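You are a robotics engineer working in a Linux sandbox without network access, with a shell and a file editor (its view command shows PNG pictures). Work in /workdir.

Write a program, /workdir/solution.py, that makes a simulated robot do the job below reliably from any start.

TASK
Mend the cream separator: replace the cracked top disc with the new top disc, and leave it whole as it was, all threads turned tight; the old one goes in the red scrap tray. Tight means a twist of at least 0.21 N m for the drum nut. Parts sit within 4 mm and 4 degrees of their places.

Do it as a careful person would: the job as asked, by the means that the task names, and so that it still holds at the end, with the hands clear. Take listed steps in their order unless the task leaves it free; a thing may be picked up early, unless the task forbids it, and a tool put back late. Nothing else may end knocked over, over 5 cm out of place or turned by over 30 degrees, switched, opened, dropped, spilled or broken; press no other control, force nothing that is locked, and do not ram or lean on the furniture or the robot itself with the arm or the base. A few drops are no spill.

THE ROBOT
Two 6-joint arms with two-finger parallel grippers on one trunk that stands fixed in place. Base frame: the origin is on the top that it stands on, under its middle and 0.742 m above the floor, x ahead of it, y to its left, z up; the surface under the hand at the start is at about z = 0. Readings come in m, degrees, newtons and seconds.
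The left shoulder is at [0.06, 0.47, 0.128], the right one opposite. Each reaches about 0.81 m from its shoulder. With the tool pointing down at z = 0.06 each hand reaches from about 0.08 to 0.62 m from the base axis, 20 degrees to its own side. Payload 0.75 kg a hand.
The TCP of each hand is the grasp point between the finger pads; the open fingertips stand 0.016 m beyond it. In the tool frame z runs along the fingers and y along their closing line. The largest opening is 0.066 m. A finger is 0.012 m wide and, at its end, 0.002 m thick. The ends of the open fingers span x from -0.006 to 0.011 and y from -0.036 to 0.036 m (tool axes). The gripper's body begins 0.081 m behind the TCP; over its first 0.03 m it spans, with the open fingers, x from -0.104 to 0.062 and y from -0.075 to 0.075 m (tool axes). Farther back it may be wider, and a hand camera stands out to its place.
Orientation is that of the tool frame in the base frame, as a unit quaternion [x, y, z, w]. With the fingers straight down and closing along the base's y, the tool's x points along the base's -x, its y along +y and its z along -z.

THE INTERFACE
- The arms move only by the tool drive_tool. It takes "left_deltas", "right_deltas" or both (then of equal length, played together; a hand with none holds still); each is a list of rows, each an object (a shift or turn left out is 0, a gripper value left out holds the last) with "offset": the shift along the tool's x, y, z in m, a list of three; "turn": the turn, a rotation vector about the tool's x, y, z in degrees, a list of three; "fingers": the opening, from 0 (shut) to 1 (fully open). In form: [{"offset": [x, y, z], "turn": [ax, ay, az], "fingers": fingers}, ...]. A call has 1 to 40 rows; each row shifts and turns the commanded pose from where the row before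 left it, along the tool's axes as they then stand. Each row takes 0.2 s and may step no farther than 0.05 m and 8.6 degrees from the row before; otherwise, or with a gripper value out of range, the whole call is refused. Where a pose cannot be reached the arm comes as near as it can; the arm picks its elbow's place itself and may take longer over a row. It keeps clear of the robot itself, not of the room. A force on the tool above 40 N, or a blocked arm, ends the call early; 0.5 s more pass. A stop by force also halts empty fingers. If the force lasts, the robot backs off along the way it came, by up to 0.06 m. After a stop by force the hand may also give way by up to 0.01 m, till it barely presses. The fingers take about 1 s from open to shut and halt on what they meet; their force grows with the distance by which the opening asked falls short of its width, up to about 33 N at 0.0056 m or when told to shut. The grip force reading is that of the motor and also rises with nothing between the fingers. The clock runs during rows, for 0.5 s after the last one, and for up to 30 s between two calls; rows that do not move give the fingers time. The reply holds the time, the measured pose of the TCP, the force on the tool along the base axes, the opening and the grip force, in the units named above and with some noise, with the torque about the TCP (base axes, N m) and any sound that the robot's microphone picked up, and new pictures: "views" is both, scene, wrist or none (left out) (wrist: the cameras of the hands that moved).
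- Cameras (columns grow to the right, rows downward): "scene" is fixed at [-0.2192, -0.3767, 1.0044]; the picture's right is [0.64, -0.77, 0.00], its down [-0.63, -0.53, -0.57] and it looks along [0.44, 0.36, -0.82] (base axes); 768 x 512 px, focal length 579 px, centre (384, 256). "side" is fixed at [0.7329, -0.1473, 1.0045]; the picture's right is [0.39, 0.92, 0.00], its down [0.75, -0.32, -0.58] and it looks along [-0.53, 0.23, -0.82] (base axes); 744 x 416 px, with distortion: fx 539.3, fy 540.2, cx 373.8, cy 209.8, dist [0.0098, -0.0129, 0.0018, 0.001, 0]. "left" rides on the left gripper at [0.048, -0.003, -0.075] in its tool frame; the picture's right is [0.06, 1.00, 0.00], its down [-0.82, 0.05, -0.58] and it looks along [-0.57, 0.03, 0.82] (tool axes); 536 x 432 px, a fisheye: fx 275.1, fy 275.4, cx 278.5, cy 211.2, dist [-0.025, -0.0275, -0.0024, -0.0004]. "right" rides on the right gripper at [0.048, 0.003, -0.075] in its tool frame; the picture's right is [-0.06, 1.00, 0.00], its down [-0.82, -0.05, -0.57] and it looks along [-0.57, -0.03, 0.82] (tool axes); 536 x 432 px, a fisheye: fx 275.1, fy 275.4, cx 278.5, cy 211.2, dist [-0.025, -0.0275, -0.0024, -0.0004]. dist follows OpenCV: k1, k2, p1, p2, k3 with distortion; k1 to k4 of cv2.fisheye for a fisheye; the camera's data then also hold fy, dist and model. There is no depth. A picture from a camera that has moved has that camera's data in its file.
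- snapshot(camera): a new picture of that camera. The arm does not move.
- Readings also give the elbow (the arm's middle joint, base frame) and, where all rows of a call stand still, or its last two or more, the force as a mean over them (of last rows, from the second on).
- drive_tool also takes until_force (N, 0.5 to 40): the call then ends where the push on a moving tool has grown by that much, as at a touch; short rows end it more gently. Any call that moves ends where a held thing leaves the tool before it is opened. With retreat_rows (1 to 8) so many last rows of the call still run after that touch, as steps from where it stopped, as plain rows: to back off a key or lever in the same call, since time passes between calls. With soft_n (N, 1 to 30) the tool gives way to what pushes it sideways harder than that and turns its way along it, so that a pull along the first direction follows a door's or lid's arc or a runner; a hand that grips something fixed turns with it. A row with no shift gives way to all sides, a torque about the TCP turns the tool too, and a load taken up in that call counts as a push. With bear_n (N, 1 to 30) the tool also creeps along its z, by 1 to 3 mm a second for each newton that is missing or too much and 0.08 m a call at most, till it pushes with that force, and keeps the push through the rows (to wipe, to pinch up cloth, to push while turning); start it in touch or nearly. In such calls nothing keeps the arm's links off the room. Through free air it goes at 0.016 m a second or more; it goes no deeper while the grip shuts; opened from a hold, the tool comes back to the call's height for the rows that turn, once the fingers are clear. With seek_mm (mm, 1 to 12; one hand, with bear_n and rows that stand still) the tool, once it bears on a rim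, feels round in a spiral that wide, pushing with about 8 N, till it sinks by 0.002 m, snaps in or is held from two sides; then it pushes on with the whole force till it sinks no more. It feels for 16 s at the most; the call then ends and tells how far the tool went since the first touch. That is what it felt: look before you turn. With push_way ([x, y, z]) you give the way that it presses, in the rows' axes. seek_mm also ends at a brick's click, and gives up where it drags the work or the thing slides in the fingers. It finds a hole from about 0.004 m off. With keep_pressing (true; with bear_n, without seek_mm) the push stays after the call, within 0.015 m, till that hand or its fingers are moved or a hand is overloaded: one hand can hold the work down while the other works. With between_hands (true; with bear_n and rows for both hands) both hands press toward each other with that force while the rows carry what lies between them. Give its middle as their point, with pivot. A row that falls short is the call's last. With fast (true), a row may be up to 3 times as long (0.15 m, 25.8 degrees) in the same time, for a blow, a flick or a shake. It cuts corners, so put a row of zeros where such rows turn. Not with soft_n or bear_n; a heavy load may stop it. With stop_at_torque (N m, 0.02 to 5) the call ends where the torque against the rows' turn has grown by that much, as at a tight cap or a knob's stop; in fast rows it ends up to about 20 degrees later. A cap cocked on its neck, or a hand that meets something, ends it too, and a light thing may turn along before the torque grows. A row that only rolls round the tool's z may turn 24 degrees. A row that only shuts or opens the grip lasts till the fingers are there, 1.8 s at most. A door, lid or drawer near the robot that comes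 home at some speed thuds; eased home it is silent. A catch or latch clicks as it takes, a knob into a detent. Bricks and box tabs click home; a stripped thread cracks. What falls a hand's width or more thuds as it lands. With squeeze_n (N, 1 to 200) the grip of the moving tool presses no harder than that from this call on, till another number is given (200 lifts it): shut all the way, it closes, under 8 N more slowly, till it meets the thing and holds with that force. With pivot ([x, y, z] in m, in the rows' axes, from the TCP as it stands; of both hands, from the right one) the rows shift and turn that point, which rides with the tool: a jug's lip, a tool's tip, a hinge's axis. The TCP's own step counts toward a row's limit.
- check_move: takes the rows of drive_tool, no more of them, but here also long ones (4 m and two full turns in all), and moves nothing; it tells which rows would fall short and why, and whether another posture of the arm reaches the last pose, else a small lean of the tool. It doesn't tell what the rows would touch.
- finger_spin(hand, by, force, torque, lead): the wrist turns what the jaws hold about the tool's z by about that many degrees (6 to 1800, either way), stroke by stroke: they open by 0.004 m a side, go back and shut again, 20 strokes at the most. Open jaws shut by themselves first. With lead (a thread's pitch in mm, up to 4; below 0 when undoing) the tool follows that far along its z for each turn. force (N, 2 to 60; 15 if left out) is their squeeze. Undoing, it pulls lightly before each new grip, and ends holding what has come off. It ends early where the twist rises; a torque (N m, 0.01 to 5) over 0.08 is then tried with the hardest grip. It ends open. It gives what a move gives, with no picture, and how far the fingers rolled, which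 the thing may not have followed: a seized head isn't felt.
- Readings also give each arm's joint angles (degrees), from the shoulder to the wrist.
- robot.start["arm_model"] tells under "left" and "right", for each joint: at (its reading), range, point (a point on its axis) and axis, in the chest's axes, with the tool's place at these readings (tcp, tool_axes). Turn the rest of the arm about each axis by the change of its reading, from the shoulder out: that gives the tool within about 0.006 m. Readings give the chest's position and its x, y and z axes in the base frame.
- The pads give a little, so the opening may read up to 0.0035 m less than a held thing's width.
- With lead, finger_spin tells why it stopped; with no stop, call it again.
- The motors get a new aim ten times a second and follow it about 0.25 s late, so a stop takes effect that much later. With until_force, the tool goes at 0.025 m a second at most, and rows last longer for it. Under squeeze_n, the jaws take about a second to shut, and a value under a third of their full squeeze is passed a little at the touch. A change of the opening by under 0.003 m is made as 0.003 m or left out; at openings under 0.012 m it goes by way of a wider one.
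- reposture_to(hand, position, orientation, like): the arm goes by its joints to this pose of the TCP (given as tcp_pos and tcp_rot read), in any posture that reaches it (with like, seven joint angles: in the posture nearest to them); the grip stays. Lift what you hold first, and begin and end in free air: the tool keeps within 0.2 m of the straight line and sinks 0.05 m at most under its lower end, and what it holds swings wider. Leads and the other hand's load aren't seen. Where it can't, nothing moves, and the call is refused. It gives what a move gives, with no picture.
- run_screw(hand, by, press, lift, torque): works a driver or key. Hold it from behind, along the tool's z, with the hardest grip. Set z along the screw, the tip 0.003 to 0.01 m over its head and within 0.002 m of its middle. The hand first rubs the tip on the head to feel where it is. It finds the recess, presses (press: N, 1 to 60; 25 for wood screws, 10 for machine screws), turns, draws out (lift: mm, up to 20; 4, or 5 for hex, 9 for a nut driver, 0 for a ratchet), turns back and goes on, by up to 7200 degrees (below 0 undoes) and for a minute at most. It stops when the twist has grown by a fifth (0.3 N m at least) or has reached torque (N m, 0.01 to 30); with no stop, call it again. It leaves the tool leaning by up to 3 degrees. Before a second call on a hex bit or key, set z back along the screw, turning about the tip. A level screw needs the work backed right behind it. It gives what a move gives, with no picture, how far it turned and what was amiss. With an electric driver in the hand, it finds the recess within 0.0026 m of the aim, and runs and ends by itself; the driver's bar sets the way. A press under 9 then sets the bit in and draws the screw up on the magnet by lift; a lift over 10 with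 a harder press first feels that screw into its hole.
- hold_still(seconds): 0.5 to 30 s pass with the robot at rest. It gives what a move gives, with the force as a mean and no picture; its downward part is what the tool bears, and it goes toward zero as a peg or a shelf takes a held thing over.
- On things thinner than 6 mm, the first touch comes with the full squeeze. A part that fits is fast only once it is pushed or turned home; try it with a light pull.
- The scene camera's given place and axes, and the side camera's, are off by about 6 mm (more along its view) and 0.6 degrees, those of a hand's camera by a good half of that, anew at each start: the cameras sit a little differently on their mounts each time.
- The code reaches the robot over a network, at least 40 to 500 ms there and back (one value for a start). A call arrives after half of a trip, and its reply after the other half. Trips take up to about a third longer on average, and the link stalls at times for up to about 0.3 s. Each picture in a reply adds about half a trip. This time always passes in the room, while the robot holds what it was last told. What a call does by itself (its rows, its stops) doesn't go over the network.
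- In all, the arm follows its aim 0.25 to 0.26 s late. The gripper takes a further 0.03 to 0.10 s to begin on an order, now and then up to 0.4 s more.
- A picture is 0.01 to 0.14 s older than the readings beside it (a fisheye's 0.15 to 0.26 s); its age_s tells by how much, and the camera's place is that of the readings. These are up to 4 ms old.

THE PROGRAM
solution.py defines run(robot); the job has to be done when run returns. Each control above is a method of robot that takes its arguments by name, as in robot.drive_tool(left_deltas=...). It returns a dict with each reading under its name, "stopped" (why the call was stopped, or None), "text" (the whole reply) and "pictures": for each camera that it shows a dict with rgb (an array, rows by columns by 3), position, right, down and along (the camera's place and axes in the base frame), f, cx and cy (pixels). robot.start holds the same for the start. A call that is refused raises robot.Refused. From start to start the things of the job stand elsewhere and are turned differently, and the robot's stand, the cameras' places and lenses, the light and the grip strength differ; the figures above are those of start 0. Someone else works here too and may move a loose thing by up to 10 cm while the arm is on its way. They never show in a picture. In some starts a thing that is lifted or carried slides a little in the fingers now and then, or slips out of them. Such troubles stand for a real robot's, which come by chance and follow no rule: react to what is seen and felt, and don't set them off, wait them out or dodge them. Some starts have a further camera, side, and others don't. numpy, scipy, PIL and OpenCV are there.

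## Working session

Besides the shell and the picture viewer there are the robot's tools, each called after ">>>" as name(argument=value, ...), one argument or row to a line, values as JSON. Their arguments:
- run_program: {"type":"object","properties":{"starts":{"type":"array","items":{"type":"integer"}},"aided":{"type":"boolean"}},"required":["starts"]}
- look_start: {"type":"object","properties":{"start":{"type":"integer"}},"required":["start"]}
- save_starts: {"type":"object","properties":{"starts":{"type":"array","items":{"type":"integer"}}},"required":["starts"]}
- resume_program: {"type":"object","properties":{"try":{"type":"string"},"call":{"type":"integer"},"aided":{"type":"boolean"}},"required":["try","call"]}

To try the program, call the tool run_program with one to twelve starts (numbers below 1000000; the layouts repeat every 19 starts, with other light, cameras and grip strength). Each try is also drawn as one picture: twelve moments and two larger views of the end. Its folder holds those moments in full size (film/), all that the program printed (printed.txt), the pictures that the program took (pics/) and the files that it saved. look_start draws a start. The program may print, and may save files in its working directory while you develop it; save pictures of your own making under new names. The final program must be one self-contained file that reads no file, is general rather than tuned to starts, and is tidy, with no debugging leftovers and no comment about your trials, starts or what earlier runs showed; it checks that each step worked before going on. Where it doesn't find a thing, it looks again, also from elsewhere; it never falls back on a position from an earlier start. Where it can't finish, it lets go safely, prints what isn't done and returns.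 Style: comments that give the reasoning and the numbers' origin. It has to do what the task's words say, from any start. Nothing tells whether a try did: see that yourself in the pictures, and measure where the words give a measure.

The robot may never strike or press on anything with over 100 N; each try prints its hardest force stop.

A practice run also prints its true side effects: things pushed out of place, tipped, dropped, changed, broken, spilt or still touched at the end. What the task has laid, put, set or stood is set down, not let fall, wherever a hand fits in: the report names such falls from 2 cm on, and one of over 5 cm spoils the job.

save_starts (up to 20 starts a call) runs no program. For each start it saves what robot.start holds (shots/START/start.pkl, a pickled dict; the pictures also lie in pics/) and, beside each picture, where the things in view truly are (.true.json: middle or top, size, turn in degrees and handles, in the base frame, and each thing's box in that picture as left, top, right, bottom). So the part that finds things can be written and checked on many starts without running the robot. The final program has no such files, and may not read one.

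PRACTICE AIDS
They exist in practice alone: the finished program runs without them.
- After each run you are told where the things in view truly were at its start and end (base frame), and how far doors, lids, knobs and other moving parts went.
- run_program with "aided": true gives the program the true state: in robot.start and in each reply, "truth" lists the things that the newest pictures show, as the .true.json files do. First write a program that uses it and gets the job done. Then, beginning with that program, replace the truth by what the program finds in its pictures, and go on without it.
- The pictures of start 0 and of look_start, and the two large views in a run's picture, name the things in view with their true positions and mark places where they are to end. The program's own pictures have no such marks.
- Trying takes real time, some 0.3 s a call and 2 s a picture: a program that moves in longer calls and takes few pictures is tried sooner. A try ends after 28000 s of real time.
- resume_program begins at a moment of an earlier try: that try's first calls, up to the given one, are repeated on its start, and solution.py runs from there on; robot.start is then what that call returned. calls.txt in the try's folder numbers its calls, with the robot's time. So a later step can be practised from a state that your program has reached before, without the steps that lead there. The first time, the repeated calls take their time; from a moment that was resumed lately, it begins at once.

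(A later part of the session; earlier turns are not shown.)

```bash
cd /workdir; wc -l src/*.py dev/*.py; cat src/a_geometry.py src/b_sight.py
```

```text
   152 src/a_geometry.py
   292 src/b_sight.py
    73 src/c_parts.py
   204 src/d_arm.py
   182 src/e_scene.py
   119 src/f_plan.py
   289 src/g_job.py
    36 dev/base0.py
    62 dev/base1.py
    68 dev/bundle.py
    24 dev/e1.py
    13 dev/e10.py
    14 dev/e11.py
    28 dev/e2.py
    45 dev/e3.py
    16 dev/e4.py
    19 dev/e5.py
    13 dev/e6.py
    17 dev/e7.py
    24 dev/e8.py
    44 dev/e9.py
     9 dev/ed.py
    56 dev/eng0.py
    54 dev/fitfinger.py
    48 dev/lib.py
    19 dev/mont.py
    17 dev/ortho.py
    16 dev/t1.py
    22 dev/t10.py
    52 dev/t2.py
    17 dev/t3.py
    34 dev/t4.py
    24 dev/t5.py
    24 dev/t6.py
    24 dev/t7.py
    18 dev/t8.py
    22 dev/t9.py
    47 dev/vis0.py
    90 dev/wrap.py
    12 dev/zoom.py
  2339 total
from collections import namedtuple

import cv2
import numpy as np
from scipy.linalg import block_diag
from scipy.spatial.transform import Rotation

MM = 0.001
DEG = np.pi / 180
UP = np.array([0.0, 0.0, 1.0])


# ------------------------------------------------------------------ rigid motions

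def pose(at=(0, 0, 0), turn=(0, 0, 0)):
    """A 4 x 4 pose from a place and a rotation (a vector in radians, or a matrix)."""
    T = np.eye(4)
    T[:3, :3] = turn if np.ndim(turn) == 2 else Rotation.from_rotvec(np.array(turn, float)).as_matrix()
    T[:3, 3] = at
    return T


def inverse(T):
    return pose(-T[:3, :3].T @ T[:3, 3], T[:3, :3].T)


def carry(T, points):
    return np.asarray(points) @ T[:3, :3].T + T[:3, 3]


def turn_of(T):
    return Rotation.from_matrix(T[:3, :3]).as_rotvec()


def unit(v):
    return v / (np.linalg.norm(v, axis=-1, keepdims=True) + 1e-12)


def screw(twist):
    """The motion that a small twist (shift, then turn about the origin) leads to."""
    shift, turn = twist[:3], twist[3:]
    swirl = np.cross(turn, shift)
    return pose(shift + swirl / 2 + np.cross(turn, swirl) / 6, turn)


def adjoint(T):
    """Rewrites a twist given in the frame T in the axes of T's parent."""
    A = np.zeros((6, 6))
    A[:3, :3] = A[3:, 3:] = T[:3, :3]
    A[:3, 3:] = np.cross(T[:3, 3], T[:3, :3].T).T
    return A


def raised(T, height):
    return pose(height * UP) @ T


def camera_pose(picture):
    axes = np.array([picture["right"], picture["down"], picture["along"]], float).T
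    return pose(picture["position"], Rotation.from_matrix(axes).as_matrix())


def levelled(T, height):
    """The pose stood upright at that height, with the same heading."""
    return pose((*T[:2, 3], height), np.arctan2(T[1, 0] - T[0, 1], T[0, 0] + T[1, 1]) * UP)


def spread(side, up, tilt, spin, about=(0, 0, 0)):
    """The covariance of a pose, from standard deviations in mm and in degrees about a point."""
    A = adjoint(pose(about))
    return A @ np.diag(np.square([side * MM, side * MM, up * MM, tilt * DEG, tilt * DEG, spin * DEG])) @ A.T


# ------------------------------------------------------------------ shapes

class Lathe:
    """A solid of revolution. Its outline lists (radius, height) in mm with the solid on the
    left, and how well the circle at that corner and the flank after it show in a picture."""

    def __init__(self, outline, place=np.eye(4)):
        outline = np.array(outline, float)
        self.corners = np.vstack([outline[:, :2], outline[:1, :2]]) * MM
        self.circles, self.flanks = outline[:, 2], outline[:, 3]
        self.place = place

    def contour(self, eye, gap):
        """Points, tangents and weights of the edges as seen from the eye, about gap apart,
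        and for each a way off the surface, from where its visibility is tested."""
        eye = carry(inverse(self.place), eye)
        runs = np.diff(self.corners, axis=0)
        normals = unit(runs[:, ::-1] * [1, -1])
        rows = []
        for i, (r, z) in enumerate(self.corners[:-1]):
            if self.circles[i]:
                angles = np.linspace(0, 2 * np.pi, int(np.clip(6.3 * r / gap, 10, 160)), endpoint=False)
                out = unit(normals[i - 1] + normals[i])
                rows += [(a, r, z, 0, 1, 0, *out, self.circles[i], i, 0) for a in angles]
            # A flank's silhouette lies where its normal is square to the line of sight.
            count = int(np.linalg.norm(runs[i]) / gap)
            if self.flanks[i] and normals[i, 0] > 0.05:
                side = (r - normals[i, 1] / normals[i, 0] * (eye[2] - z)) / np.hypot(*eye[:2])
                if abs(side) < 0.97:
                    along = unit(runs[i])
                    rows += [(np.arctan2(eye[1], eye[0]) + sign * np.arccos(side), *(self.corners[i] + t * runs[i]),
                              along[0], 0, along[1], *normals[i], self.flanks[i], i, t)
                             for t in (np.arange(count) + 0.5) / max(count, 1) for sign in (1, -1)]
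        rows = np.array(rows).reshape(-1, 11)
        radial = np.c_[np.cos(rows[:, 0]), np.sin(rows[:, 0]), 0 * rows[:, 0]]
        points = radial * rows[:, 1:2] + UP * rows[:, 2:3]
        tangents = radial * rows[:, 3:4] + np.cross(UP, radial) * rows[:, 4:5] + UP * rows[:, 5:6]
        outward = radial * rows[:, 6:7] + UP * rows[:, 7:8]
        R = self.place[:3, :3]
        return carry(self.place, points), tangents @ R.T, rows[:, 8], outward @ R.T

    def hides(self, points, eye):
        """Whether the way from each point to the eye passes through one of the outline's cones."""
        back = inverse(self.place)
        P = carry(back, points)
        E = carry(back, eye) - P
        r, z = self.corners[:-1].T
        dr, dz = np.diff(self.corners, axis=0).T
        dz = np.where(np.abs(dz) < 2e-5, 2e-5, dz)
        start, rise = r + dr / dz * (P[:, 2:] - z), dr / dz * E[:, 2:]
        a = np.sum(E[:, :2] ** 2, 1)[:, None] - rise ** 2
        b = np.sum(P[:, :2] * E[:, :2], 1)[:, None] - start * rise
        c = np.sum(P[:, :2] ** 2, 1)[:, None] - start ** 2
        square = b * b - a * c
        hidden = np.zeros(len(P), bool)
        for sign in (1, -1):
            t = (sign * np.sqrt(np.maximum(square, 0)) - b) / a
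            share = (P[:, 2:] + t * E[:, 2:] - z) / dz
            hidden |= np.any((square > 0) & (t > 0) & (t < 1) & (share >= 0) & (share <= 1), 1)
        return hidden


class Wire:
    """A line of edges through corners given in mm. It hides nothing."""

    def __init__(self, corners, weight=1.0, closed=True):
        self.corners = np.array(list(corners) + list(corners[:1]) * closed) * MM
        self.weight = weight

    def contour(self, eye, gap):
        runs = np.diff(self.corners, axis=0)
        ends = np.r_[0, np.cumsum(np.linalg.norm(runs, axis=1))]
        marks = np.arange(gap / 2, ends[-1], gap)
        i = np.searchsorted(ends, marks) - 1
        points = self.corners[i] + unit(runs[i]) * (marks - ends[i])[:, None]
        return points, unit(runs[i]), np.full(len(i), self.weight), unit(eye - points)

    def hides(self, points, eye):
        return np.zeros(len(points), bool)


# ------------------------------------------------------------------ where things are believed to be

class Frame:
    """A pose relative to a parent (or to the room), with its error as a part of the belief."""

    def __init__(self, belief, local, covariance, parent=None):
        self.belief, self.local, self.parent = belief, local, parent
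        self.index = belief.add(self, covariance)

    def pose(self):
        return self.local if self.parent is None else self.parent.pose() @ self.local

    def jacobian(self):
        """The twist of this frame in the room per unit of each of the belief's errors."""
        J = np.zeros((6, len(self.belief.covariance))) if self.parent is None else self.parent.jacobian()
        J[:, self.index] += adjoint(self.pose())
        return J

    def rides_on(self, frame):
        return self is frame or self.parent is not None and self.parent.rides_on(frame)

    def correct(self, error):
        self.local = self.local @ screw(error)

    def loosen(self, covariance):
        """Admits that the frame may have moved by that much, in its own axes."""
        self.belief.covariance[self.index, self.index] += covariance

    def reset(self, local, covariance, parent=None):
        """Forgets all that was known of the pose."""
        self.local, self.parent = local, parent
        self.belief.covariance[self.index] = self.belief.covariance[:, self.index] = 0
        self.loosen(covariance)

    def hand_to(self, parent):
        """From now on the frame rides with another parent. Its place and doubt stay."""
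        T, before = self.pose(), self.jacobian()
        self.parent, self.local = parent, T if parent is None else inverse(parent.pose()) @ T
        change = np.eye(len(self.belief.covariance))
        change[self.index] += adjoint(inverse(T)) @ (before - self.jacobian())
        self.belief.covariance = change @ self.belief.covariance @ change.T


class Part(Frame):
    """A thing on the table. Its frame lies in the middle of its foot, z up along its axis.
    Until it is found it is kept far below the floor, where it hides nothing."""

    def __init__(self, belief, name, shapes):
        super().__init__(belief, pose((0, 0, -9)), np.zeros((6, 6)))
        self.name, self.shapes = name, shapes
        belief.parts.append(self)

    def found(self):
        return self.pose()[2, 3] > -1


class Belief:
    """One Kalman filter over the errors of arms, cameras and parts. Every picture ties some of
    them together, so the arms are calibrated while the parts are measured."""

    def __init__(self):
        self.frames, self.parts, self.covariance = [], [], np.zeros((0, 0))

    def add(self, frame, covariance):
        index = slice(len(self.covariance), len(self.covariance) + len(covariance))
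        self.frames.append(frame)
        self.covariance = np.pad(self.covariance, (0, len(covariance)))
        self.covariance[index, index] = covariance
        return index

    def correct(self, errors):
        for frame in self.frames:
            frame.correct(errors[frame.index])

    def save(self):
        return self.covariance.copy(), [(frame.local.copy(), frame.parent) for frame in self.frames]

    def restore(self, saved):
        self.covariance = saved[0].copy()
        for frame, (local, parent) in zip(self.frames, saved[1]):
            frame.local, frame.parent = local.copy(), parent

    def learn(self, rows, misses, sigmas):
        """Takes in that rows @ errors equals misses, give or take sigmas."""
        gain = self.covariance @ rows.T @ np.linalg.inv(rows @ self.covariance @ rows.T + np.diag(np.square(sigmas)))
        self.correct(gain @ misses)
        self.covariance = self.covariance - gain @ rows @ self.covariance


# ------------------------------------------------------------------ pictures

class View:
    """One picture with its lens and the frame of its camera."""

    BINS = 8        # edges are sorted by their direction into so many bins

    def __init__(self, picture, camera):
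        self.camera, self.rgb = camera, picture["rgb"]
        self.focal = np.array([picture["f"], picture.get("fy", picture["f"])])
        self.centre = np.array([picture["cx"], picture["cy"]]) - 0.5      # pixel centres are whole numbers here
        self.fisheye = picture.get("model") == "fisheye"
        self.lens = np.array(picture.get("dist", np.zeros(5)), float)
        self.image = cv2.GaussianBlur(self.rgb.astype(np.float32), (0, 0), 0.7)
        self.open = np.zeros(self.rgb.shape[:2], np.uint8)       # 1 where the room can be seen
        self.open[3:-3, 3:-3] = 1
        self.nearness = {}

    def project(self, points):
        """The pixels of points given in the camera's axes."""
        x, y, z = np.moveaxis(points, -1, 0)
        k = self.lens
        if self.fisheye:
            r = np.hypot(x, y) + 1e-12
            angle = np.minimum(np.arctan2(r, z), 1.35)           # the lens's polynomial folds back beyond
            s = angle * angle
            scale = angle * (1 + s * (k[0] + s * (k[1] + s * (k[2] + s * k[3])))) / r
            u, v = x * scale, y * scale
        else:
            x, y = (np.clip(c / np.maximum(z, MM), -1.5, 1.5) for c in (x, y))
            s = x * x + y * y
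            scale = 1 + s * (k[0] + s * (k[1] + s * k[4]))
            u = x * scale + 2 * k[2] * x * y + k[3] * (s + 2 * x * x)
            v = y * scale + 2 * k[3] * x * y + k[2] * (s + 2 * y * y)
        return np.stack([u, v], -1) * self.focal + self.centre

    def pixels(self, points):
        return self.project(carry(inverse(self.camera.pose()), points))

    def read(self, layer, pixels, *first):
        """The values of a map at these pixels; beyond the picture, those of its border."""
        height, width = layer.shape[-2:]
        column = np.clip(pixels[..., 0] + 0.5, 0, width - 1).astype(int)
        row = np.clip(pixels[..., 1] + 0.5, 0, height - 1).astype(int)
        return layer[(*first, row, column)]

    def edge_map(self, blur):
        """For each direction, how much nearer to such an edge a pixel is than those around it.
        Taking off the surroundings keeps busy patches, like the leaflet, from attracting a fit."""
        if not self.nearness:
            even = 100 * np.log(self.image + 60)                 # lifts the edges in the shade
            dx, dy = cv2.Sobel(even, -1, 1, 0), cv2.Sobel(even, -1, 0, 1)
            edges = cv2.Canny((4 * dx).astype(np.int16), (4 * dy).astype(np.int16), 40, 75, L2gradient=True) > 0
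            way = np.arctan2(np.sum(2 * dx * dy, 2), np.sum(dx * dx - dy * dy, 2)) / (2 * np.pi) * self.BINS
            apart = [np.abs((way - b + self.BINS / 2) % self.BINS - self.BINS / 2) for b in range(self.BINS)]
            self.nearness[0] = [cv2.distanceTransform(np.uint8(~(edges & (a < 0.9) & (self.open > 0))), cv2.DIST_L2, 3)
                                for a in apart]
        if blur not in self.nearness:
            near = [np.exp(-0.5 * np.square(d / blur)) for d in self.nearness[0]]
            self.nearness[blur] = np.array([(n - 0.7 * cv2.blur(n, (41, 41))) * self.open for n in near])
        return self.nearness[blur]

    def snap(self, pixels, normals, sigma):
        """How far along its normal the likeliest edge lies from each pixel, and how sure that is."""
        steps = np.arange(-np.ceil(2.5 * sigma) - 1, np.ceil(2.5 * sigma) + 1.1, 0.5)
        line = pixels[:, None] + steps[:, None] * normals[:, None]
        colours = 0
        for aside in (-1.5, 0, 1.5):                             # a mean along the edge quiets the grain
            grid = np.float32(line + aside * (normals[:, None, ::-1] * [1, -1]))
            colours = colours + cv2.remap(self.image, grid[..., 0], grid[..., 1], cv2.INTER_CUBIC) / 3
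        slope = np.linalg.norm(colours[:, 2:] - colours[:, :-2], axis=2)
        before, here, after = slope[:, :-2], slope[:, 1:-1], slope[:, 2:]
        peak = (here >= before) & (here > after)
        offsets = steps[2:-2] + peak * 0.25 * (before - after) / np.minimum(before - 2 * here + after, -1e-6)
        faint = 0.03 * (colours[:, 2:-2].mean(2) + 60)           # the slope that grain and wood alone give
        sure = peak * here ** 2 / (here ** 2 + faint ** 2) * (0.6 + 0.4 * here / (here.max(1)[:, None] + 1e-6))
        best = np.argmax(sure * np.exp(-0.5 * np.square(offsets / sigma)), 1)
        each = np.arange(len(pixels))
        return offsets[each, best], sure[each, best]


class Outline:
    """The edges of some parts as one view ought to show them."""

    def __init__(self, view, parts, spacing=4.0):
        camera = view.camera.pose()
        eye, pieces = camera[:3, 3], []
        for number, part in enumerate(parts):
            T = part.pose()
            gap = spacing * np.linalg.norm(T[:3, 3] + 0.03 * T[:3, 2] - eye) / view.focal[0]
            for shape in part.shapes:
                points, tangents, weights, outward = shape.contour(carry(inverse(T), eye), gap)
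                pieces.append((carry(T, points), tangents @ T[:3, :3].T, weights, outward @ T[:3, :3].T,
                               np.full(len(points), number)))
        points, tangents, weights, outward, owners = map(np.concatenate, zip(*pieces))
        seen = np.ones(len(points), bool)
        for part in view.camera.belief.parts:
            back = inverse(part.pose())
            for shape in part.shapes:
                seen[seen] = ~shape.hides(carry(back, (points + 0.4 * MM * outward)[seen]), carry(back, eye))
        self.points, self.weights, self.owners = points[seen], weights[seen], owners[seen]
        local = carry(inverse(camera), self.points)
        self.pixels = view.project(local)
        # How a pixel moves with its point, and from that the edge's normal in the picture.
        self.slopes = np.stack([view.project(local + 1e-5 * axis) - self.pixels for axis in camera[:3, :3]], 2) / 1e-5
        self.normals = unit(np.einsum("nij,nj->ni", self.slopes, tangents[seen]))[:, ::-1] * [1, -1]
        self.bins = np.round(np.arctan2(*self.normals.T[::-1]) / np.pi * View.BINS).astype(int) % View.BINS
        self.open = view.read(view.open, self.pixels) > 0


class Fit:
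    """Fits the edges of some parts to one view. All poses that the belief allows are written as
    a vector z of independent unit errors; z is searched by sampling and then polished."""

    def __init__(self, view, parts):
        self.view, self.parts, self.belief = view, parts, view.camera.belief
        relative = np.vstack([part.jacobian() - view.camera.jacobian() for part in parts])
        values, vectors = np.linalg.eigh(relative @ self.belief.covariance @ relative.T)
        self.errors = self.belief.covariance @ relative.T @ (vectors[:, values > 1e-11] / np.sqrt(values[values > 1e-11]))
        self.twists = (relative @ self.errors).reshape(len(parts), 6, -1)
        self.start = [frame.local.copy() for frame in self.belief.frames]
        self.z = np.zeros(self.errors.shape[1])
        self.eye = np.eye(len(self.z))

    def set(self, z):
        for frame, local in zip(self.belief.frames, self.start):
            frame.local = local.copy()
        self.belief.correct(self.errors @ z)
        self.z = z

    def motion(self, outline):
        """How the outline's points move with z."""
        twists = self.twists[outline.owners]
        return twists[:, :3] + np.cross(twists[:, 3:], outline.points[:, :, None], axis=1)

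    def guesses(self, count):
        """The likeliest values of z that lie apart, by a search that narrows from 8 to 2 px."""
        outline = Outline(self.view, self.parts)
        near = np.flatnonzero(np.linalg.norm(outline.pixels - self.view.centre, axis=1) < 400)
        if len(near) < 12:
            return [self.z]
        some = near[::len(near) // 160 + 1]
        motion = self.motion(outline)[some]
        flow = outline.slopes[some] @ motion
        metric = np.einsum("nij,nik->jk", flow, flow) / len(some)        # squared pixels per z
        if np.trace(metric) < 1.5 ** 2:
            return [self.z]
        camera = self.view.camera.pose()
        points, motion = carry(inverse(camera), outline.points[some]), (camera[:3, :3].T @ motion).reshape(-1, len(self.z))
        weights = 40 * outline.weights[some] / outline.weights[some].sum()
        dice = np.random.default_rng(0)
        tries = np.vstack([self.z, 1.3 * dice.normal(size=(2500, len(self.z)))])
        for blur in (8, 8, 4, 4, 2, 2) if np.trace(metric) > 6 ** 2 else (4, 2, 2):
            pixels = self.view.project(np.float32(points + (tries @ motion.T).reshape(len(tries), -1, 3)))
            scores = self.view.read(self.view.edge_map(blur), pixels, outline.bins[some]) @ weights - 0.25 * np.sum(tries ** 2, 1)
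            left, best = tries[np.argsort(-scores)], []
            while len(left) and len(best) < 30:
                best.append(left[0])
                left = left[np.sum((left - left[0]) @ metric * (left - left[0]), 1) > (0.8 * blur) ** 2]
            jitter = np.linalg.cholesky(np.linalg.inv(3 * self.eye + metric / (0.4 * blur) ** 2))
            tries = np.vstack([best, np.repeat(best, 30, 0) + dice.normal(size=(30 * len(best), len(self.z))) @ jitter.T])
        return best[:count]

    def polish(self, z, sigmas):
        """Gauss-Newton steps from z. Returns how well the result fits."""
        self.set(z)
        outline = Outline(self.view, self.parts)
        shown = outline.open
        pixels, normals, owners = outline.pixels[shown], outline.normals[shown], outline.owners[shown]
        flow = (outline.slopes @ self.motion(outline))[shown]
        rows = np.einsum("ni,nij->nj", normals, flow)
        totals = np.bincount(owners, outline.weights[shown], len(self.parts))
        # The errors of neighbouring points go together, so a part counts as 80 points at the most.
        weights = outline.weights[shown] / (1 + totals / 80)[owners]
        self.information, self.shown, self.support = 0 * self.eye, totals, 0 * totals
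        if len(rows) < 8:
            return -np.inf
        for sigma in sigmas:
            offsets, sure = self.view.snap(pixels + flow @ (z - self.z), normals, sigma)
            match = sure * np.exp(-0.5 * np.square(offsets / sigma))
            self.information = rows.T @ (rows * (weights * match)[:, None]) / 0.7 ** 2
            z = z + np.linalg.solve(self.eye + self.information, rows.T @ (weights * match * offsets) / 0.7 ** 2 - z)
        self.set(z)
        self.support = np.bincount(owners, outline.weights[shown] * match, len(self.parts)) / (totals + 1e-9)
        return np.sum(weights * (match - 0.25)) - 0.5 * z @ z

    def search(self, count=6):
        results = [(self.polish(z, (2.5, 1.8, 1.2, 1.0)), self.z) for z in self.guesses(count)]
        self.score = self.polish(max(results, key=lambda result: result[0])[1], (1.5, 1.0, 1.0, 1.0))
        return self

    def match(self):
        """The share of the edges in view that the picture bears out."""
        return self.support @ self.shown / (self.shown.sum() + 1e-9)

    def accept(self):
        self.belief.covariance = self.belief.covariance - self.errors @ (
            self.eye - np.linalg.inv(self.eye + self.information)) @ self.errors.T

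    def reject(self):
        self.set(0 * self.z)
```

```bash
cd /workdir; cat src/c_parts.py src/d_arm.py
```

```text
# ------------------------------------------------------------------ the parts

def rounded(length, width, radius, height):
    """The corners of a rounded rectangle, in mm."""
    return [((length / 2 - radius) * np.sign(np.cos(middle)) + radius * np.cos(a),
             (width / 2 - radius) * np.sign(np.sin(middle)) + radius * np.sin(a), height)
            for middle in np.radians([45, 135, 225, 315]) for a in middle + np.radians([-45, -15, 15, 45])]


def pipe(height):
    """A spout's pipe, which leaves its ring along x and droops by 6 degrees."""
    return Lathe([(5, 0, 0, 0), (8, 0, 0, 1), (6.5, 54.7, 1, 0), (5, 54.7, 0.5, 0)],
                 pose((61 * MM, 0, height * MM), (0, 96.3 * DEG, 0)))


def label(half, low, high):
    """The red label on the base's cone, which faces along -x."""
    arc = np.radians(np.linspace(180 - half, 180 + half, 9))
    return Wire([(r * np.cos(a), r * np.sin(a), z) for (r, z), way in ((low, 1), (high, -1)) for a in arc[::way]], 1.5)


DISC = Lathe([(7.7, 21, 0.3, 0), (25, 0, 0, 0), (29.3, 0, 1, 1), (13, 20, 0.3, 1), (13, 33, 1, 0), (7.7, 33, 1.5, 0)])
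SHAPES = {
    "board": [Wire(rounded(320, 760, 1, 12), 0.5)],
    "base": [Lathe([(0, 0, 0, 0), (72.5, 0, 0.5, 0), (74, 12, 0, 1), (65, 67, 0, 0), (63.5, 70, 0.5, 0), (38, 70, 0.3, 0.6),
                    (38, 88.5, 0.6, 0), (36, 90, 0.6, 0), (23.3, 90, 1, 1), (8.8, 106, 0.3, 0), (6.7, 106, 0, 1), (6.7, 132, 0.5, 0),
                    (5.8, 132, 0, 1), (5.8, 143, 0, 0), (5, 144, 1, 0), (0, 144, 0, 0)]),
             label(28.4, (72.6, 21.7), (68.7, 46.6))],
    "old disc": [DISC],
    "new disc": [DISC],
    "hood": [Lathe([(33, 0, 0, 0), (36, 0, 0.7, 0.5), (36, 8, 1, 0.5), (19, 27, 0.7, 0.5), (19, 42, 1, 0), (7.7, 42, 1, 0),
                    (7.7, 38, 0.3, 0), (16, 38, 0, 0), (16, 26, 0, 0), (33, 7, 0, 0)])],
    "nut": [Lathe([(6, 0, 0, 0), (15, 0, 0.7, 0.7), (15, 12, 1, 0), (6, 12, 0.5, 0)])],
    "blue spout": [Lathe([(40, 0, 0.3, 0), (63, 0, 1, 1), (63, 40, 1, 0), (59, 40, 1, 0), (59, 4, 0.2, 0),
                          (43, 4, 0.2, 0), (43, 24, 0.7, 0), (40, 24, 0.7, 0)]), pipe(14.6)],
    "yellow spout": [Lathe([(40, 7, 0.3, 0), (53, 7, 0, 0), (53, 0, 0, 0), (56, 0, 0.5, 0.5), (56, 7, 0, 0), (63, 7, 1, 1),
                            (63, 47, 1, 0), (59, 47, 1, 0), (59, 11, 0.2, 0), (43, 11, 0.2, 0), (43, 31, 0.7, 0),
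                            (40, 31, 0.7, 0)]), pipe(22.2)],
    "bowl": [Lathe([(0, 7, 0, 0), (53, 7, 0, 0), (53, 0, 0, 0), (56, 0, 0.5, 0.5), (56, 7, 0, 0), (63, 7, 0.7, 1), (72, 33, 0, 1),
                    (76.4, 75, 1, 0), (71.8, 75, 0.7, 0), (68, 33, 0, 0), (60, 10.6, 1, 0), (3.5, 10.6, 1.5, 0), (0, 10.6, 0, 0)])],
    "tray": [Wire(rounded(125, 110, 10, 28)), Wire(rounded(119, 104, 7, 4), 0.3), Wire(rounded(125, 110, 10, 0), 0.3)],
}

# Upright cylinders (x, y, top, radius) that cover each thing, the widest first.
COVER = {name: np.array(cylinders) * MM for name, cylinders in {
    "base": [(0, 0, 70, 74), (0, 0, 90, 38), (0, 0, 106, 23), (0, 0, 144, 7)],
    "old disc": [(0, 0, 8, 30), (0, 0, 20, 22), (0, 0, 33, 13)],
    "new disc": [(0, 0, 8, 30), (0, 0, 20, 22), (0, 0, 33, 13)],
    "hood": [(0, 0, 14, 36), (0, 0, 27, 28), (0, 0, 42, 19)],
    "nut": [(0, 0, 12, 15)],
    "blue spout": [(0, 0, 40, 63), (78, 0, 22, 14), (104, 0, 20, 14)],
    "yellow spout": [(0, 0, 47, 63), (78, 0, 30, 14), (104, 0, 27, 14)],
    "bowl": [(0, 0, 75, 77)],
    "tray": [(0, 0, 28, 55)] + [(x, y, 28, 42) for x in (-30, 30) for y in (-22.5, 22.5)],
}.items()}

# How each part is handled, in mm and degrees. The middle of the pads goes to 'radius' and 'height':
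# the wide parts are pinched by their wall, the others by their neck. 'slope' tips the hand outward,
# by the wall's own slope and some 3 degrees for the sag of a thing held at one side. The fingers
# come in at 'opening' and read 'width' on a good grip. From 'entry' above its seat downward the
# part has little play, so there it is lined up before it goes on.
Handling = namedtuple("Handling", "radius height slope opening width entry")
HANDLING = {
    "bowl": Handling(73.3, 65.5, 9, 22, 3, 12),
    "yellow spout": Handling(61, 40.5, 3, 20, 3, 12),
    "blue spout": Handling(61, 33.5, 3, 20, 3, 32),
    "nut": Handling(0, 12.5, 0, 46, 28, 16),
    "hood": Handling(0, 39, 0, 56, 37, 20),
    "old disc": Handling(0, 32, 0, 46, 24, 37),
    "new disc": Handling(0, 32, 0, 46, 24, 37),
}


# ------------------------------------------------------------------ the arms

TIP = np.array([3, 0, 15.5]) * MM       # the middle between the fingertips, in the tool frame
PAD = np.array([3, 0, 7]) * MM          # the middle of what the pads cover of a part
FULL_OPENING = 0.066
ROLL_LIMIT = 160 * DEG                  # the wrist rolls to 175 degrees; the rest is kept for corrections

# The +y finger in mm, its y counted from half the opening, as measured in the hands' own pictures:
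# its three sharpest edges, and a line round all of it that the camera sees.
FINGER_EDGES = [[(-1.2, 0.1, 14.5), (-22.8, 6.1, -44.4)], [(-1.5, -0.1, 15.1), (7.5, 0, 15.2)],
                [(8.9, 1.9, 15.3), (15.1, 15.5, -15.6)]]
FINGER_SHADOW = np.array([(-19, 5, -59), (-27, 5, -52), (-23, 5, -44), (-1.5, -1, 16.5), (9.5, 2.5, 16.5),
                          (16, 17, -14.5), (25, 20, -38), (25, 29, -39), (28, 33, -50)]) * MM


class Arm(Frame):
    """A hand whose true pose is its reading, bent by errors that the pictures bring to light:
    six joint offsets, a shift of the arm's foot, and a rest that wanders as the arm moves.
    The sizes of these errors are those found by fitting pictures taken all over the table."""

    LASTING = np.square(np.r_[np.array([1.5, 0.6, 0.6, 3, 1.6, 1.6]) * DEG, [2 * MM] * 3])
    WANDER = spread(0.8, 0.8, 0.2, 0.25)

    def __init__(self, robot, belief, side):
        self.robot, self.side, self.held = robot, side, None
        model = robot.start["arm_model"][side]
        joints = np.array(model["point"])
        self.shoulder = joints[1] + robot.start["chest position"]
        self.upper, self.fore, self.hand = np.linalg.norm([joints[3] - joints[1], joints[5] - joints[3],
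                                                           joints[5] - model["tcp"]], axis=1)
        super().__init__(belief, np.zeros(15), block_diag(np.diag(self.LASTING), self.WANDER))
        self.reading = None
        self.take(robot.start)
        self.mount = inverse(self.reading) @ camera_pose(robot.start["pictures"][side])
        self.camera = Frame(belief, self.mount.copy(), spread(3, 4, 0.3, 0.3), self)

    # -- kinematics

    def posture(self, at, way):
        """Wrist, elbow and the axes of elbow, forearm and wrist for tools at 'at' that point
        along 'way', with the elbow up. Takes single vectors or arrays of them."""
        wrist = at - self.hand * way
        span = wrist - self.shoulder
        length = np.linalg.norm(span, axis=-1, keepdims=True)
        across = unit(np.cross(UP, span))
        along = np.minimum((length ** 2 + self.upper ** 2 - self.fore ** 2) / (2 * length), self.upper)
        elbow = self.shoulder + unit(span) * along + np.cross(unit(span), across) * np.sqrt(self.upper ** 2 - along ** 2)
        forearm = unit(wrist - elbow)
        return wrist, elbow, across, forearm, unit(np.cross(forearm, way))

    def roll(self, T):
        """The angle of the last joint for these tool poses."""
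        hinge = self.posture(T[..., :3, 3], T[..., :3, 2])[4]
        return np.arctan2(np.sum(np.cross(hinge, T[..., :3, 1]) * T[..., :3, 2], -1), np.sum(hinge * T[..., :3, 1], -1))

    def poses(self, at, way, roll):
        """The tool poses with these places, directions and angles of the last joint."""
        hinge, roll = self.posture(at, way)[4], np.asarray(roll)[..., None]
        closing = hinge * np.cos(roll) + np.cross(way, hinge) * np.sin(roll)
        T = np.zeros(closing.shape[:-1] + (4, 4))
        T[..., :3, :] = np.stack(np.broadcast_arrays(np.cross(closing, way), closing, way, at), -1)
        T[..., 3, 3] = 1
        return T

    def strain(self, T):
        """A cost for each tool pose: 0 where the arm is at ease, infinite where it can't go.
        The wrist bends to 126 degrees, and below 20 the forearm would whirl round."""
        wrist, _, _, forearm, _ = self.posture(T[..., :3, 3], T[..., :3, 2])
        spare = self.upper + self.fore - np.linalg.norm(wrist - self.shoulder, axis=-1)
        bend = np.arccos(np.clip(np.sum(forearm * T[..., :3, 2], -1), -1, 1)) / DEG
        roll = np.abs(self.roll(T))
        fine = (spare > 10 * MM) & (spare < 0.42) & (bend > 20) & (bend < 120) & (roll < ROLL_LIMIT)
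        return np.where(fine, np.square(np.maximum(1 - spare / 0.05, 0)) * 3 + 0.3 * np.square(roll / 2), np.inf)

    def twists(self, reading):
        wrist, elbow, across, forearm, hinge = self.posture(reading[:3, 3], reading[:3, 2])
        axes = np.array([UP, across, across, forearm, hinge, reading[:3, 2]])
        through = np.array([self.shoulder, self.shoulder, elbow, wrist, wrist, wrist])
        return np.c_[np.r_[np.cross(through, axes).T, axes.T], np.eye(6, 3)]

    def truth(self, reading):
        return screw(self.twists(reading) @ self.local[:9]) @ reading @ screw(self.local[9:])

    def pose(self):
        return self.truth(self.reading)

    def jacobian(self):
        J = np.zeros((6, len(self.belief.covariance)))
        J[:, self.index] = np.c_[self.twists(self.reading), adjoint(self.pose())]
        return J

    def correct(self, error):
        self.local = self.local + error

    def register(self, reading):
        """Takes a new reading. The farther the hand has gone, the less the wandering error is known."""
        if self.reading is not None:
            step = inverse(self.reading) @ reading
            keep = np.exp(-np.linalg.norm(step[:3, 3]) / 0.15 - np.linalg.norm(turn_of(step)) / 2 - 0.01)
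            wander = slice(self.index.start + 9, self.index.stop)
            self.local[9:] *= keep
            self.belief.covariance[wander] *= keep
            self.belief.covariance[:, wander] *= keep
            self.belief.covariance[wander, wander] += (1 - keep ** 2) * self.WANDER
        self.reading = reading

    # -- motion

    def take(self, reply):
        self.register(pose(reply[self.side + "_tcp_pos"], Rotation.from_quat(reply[self.side + "_tcp_rot"]).as_matrix()))
        self.opening = reply[self.side + "_opening"]
        self.torque = np.array(reply[self.side + "_wrist_torque"])

    def drive(self, rows, **stops):
        """Plays the rows. Returns whether all of them ran."""
        for first in range(0, len(rows), 40):
            reply = self.robot.drive_tool(**{self.side + "_deltas": rows[first:first + 40]}, views="none", **stops)
            self.take(reply)
            if reply["stopped"]:
                return False
        return True

    def line(self, start, end, count):
        """Poses along the straight line, rolling the way that the wrist's stops allow."""
        t = np.linspace(0, 1, count + 1)[:, None]
        return self.poses(start[:3, 3] * (1 - t) + end[:3, 3] * t, unit(start[:3, 2] * (1 - t) + end[:3, 2] * t),
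                          self.roll(start) * (1 - t[:, 0]) + self.roll(end) * t[:, 0])

    def move(self, *targets, step=0.03, **stops):
        """Moves the true tool through these poses. The rows are laid from the reading on, so the
        joints' friction makes the hand fall short by some millimetres, but never overshoot."""
        rows, start = [], self.reading
        for target in targets:
            end = target
            for _ in range(3):
                end = end @ inverse(self.truth(end)) @ target
            rough = self.line(start, end, 12)
            swing = 12 * max(np.linalg.norm(turn_of(inverse(a) @ b)) for a, b in zip(rough, rough[1:]))
            path = self.line(start, end, int(max(np.linalg.norm(end[:3, 3] - start[:3, 3]) / step, swing / (7 * DEG))) + 1)
            for a, b in zip(path, path[1:]):
                change = inverse(a) @ b
                rows.append({"offset": change[:3, 3].tolist(), "turn": (turn_of(change) / DEG).tolist()})
            start = end
        return self.drive(rows + [{}], **stops)

    def near(self, target, within, height, point):
        """Whether a point of the tool is that near its place, sideways and in height, and the tool is turned right."""
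        miss = carry(target, point) - carry(self.pose(), point)
        return (np.linalg.norm(miss[:2]) < within and abs(miss[2]) < height
                and np.linalg.norm(turn_of(inverse(self.pose()) @ target)) < 1.5 * DEG)

    def settle(self, target, within, height, point=TIP):
        """Corrects until the tool is near the target. Shoulder and elbow break loose in jumps of
        up to 8 mm, mostly in height, so the last bit sideways is left to the wrist."""
        for _ in range(8):
            if self.near(target, within, height, point):
                return
            now = self.pose()
            miss = carry(target, point) - carry(now, point)
            wrist = carry(now, -self.hand * UP)
            lever = carry(now, point) - wrist
            swung = pose(wrist, np.cross(lever, miss * [1, 1, 0]) / (lever @ lever)) @ pose(-wrist) @ now
            if self.near(target, 4 * MM, height, point) and np.linalg.norm(turn_of(inverse(swung) @ target)) < 1.3 * DEG:
                self.move(swung)
            else:
                self.move(raised(target, -miss[2] * (abs(miss[2]) < height)), step=0.02)

    def lower(self, target):
        """Goes gently down to a pose. Returns the height that is left where something bears the hand.
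        Friction can swallow 10 mm of a command and trip a stop on force, so one halt proves nothing."""
        left, unmet = self.pose()[2, 3] - target[2, 3], 0
        for _ in range(8):
            if left < 1 * MM or unmet > 10 * MM:
                break
            ran = self.move(target, step=4 * MM, until_force=10)
            before, left = left, self.pose()[2, 3] - target[2, 3]
            unmet = 0 if before - left > 1 * MM else unmet + (left if ran else 6 * MM)
        return left

    def spin(self, angle, lead=0.0, step=20 * DEG, **stops):
        """Rolls the tool about its own axis, going ahead by 'lead' for each full turn."""
        count = int(abs(angle) / step) + 1
        row = {"turn": [0, 0, angle / count / DEG], "offset": [0, 0, lead * angle / count / (2 * np.pi)]}
        return self.drive([row] * count, **stops)

    def fingers(self, opening):
        self.drive([{"fingers": min(opening / FULL_OPENING, 1.0)}, {}])

    def balls(self, opening):
        """Balls (x, y, z, radius) in the tool frame that cover the fingers, the gripper's body and its camera."""
        half = opening / 2 / MM
        fingers = [(x, sign * (half + y), z, r) for sign in (1, -1)
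                   for x, y, z, r in ((3, 1, 11, 6), (2, 6, -5, 12), (0, 11, -25, 20), (0, 15, -48, 28))]
        body = [(x, y, -106, 27) for x in (-80, -25, 40) for y in (-52, 0, 52)]
        return np.array(fingers + body + [(60, 0, -90, 32), (0, 0, -160, 60), (0, 0, -210, 55)]) * MM

    def bulk(self):
        """Balls in the room that cover the whole arm with a margin, for blanking it out of pictures."""
        T, balls = self.pose(), self.balls(self.opening)
        wrist, elbow = self.posture(T[:3, 3], T[:3, 2])[:2]
        links = np.vstack([np.linspace(self.shoulder, elbow, 7), np.linspace(elbow, wrist, 7)])
        return np.r_[np.c_[carry(T, balls[:, :3]), balls[:, 3] + 20 * MM], np.c_[links, [0.06] * 7 + [0.08] * 7]]
```

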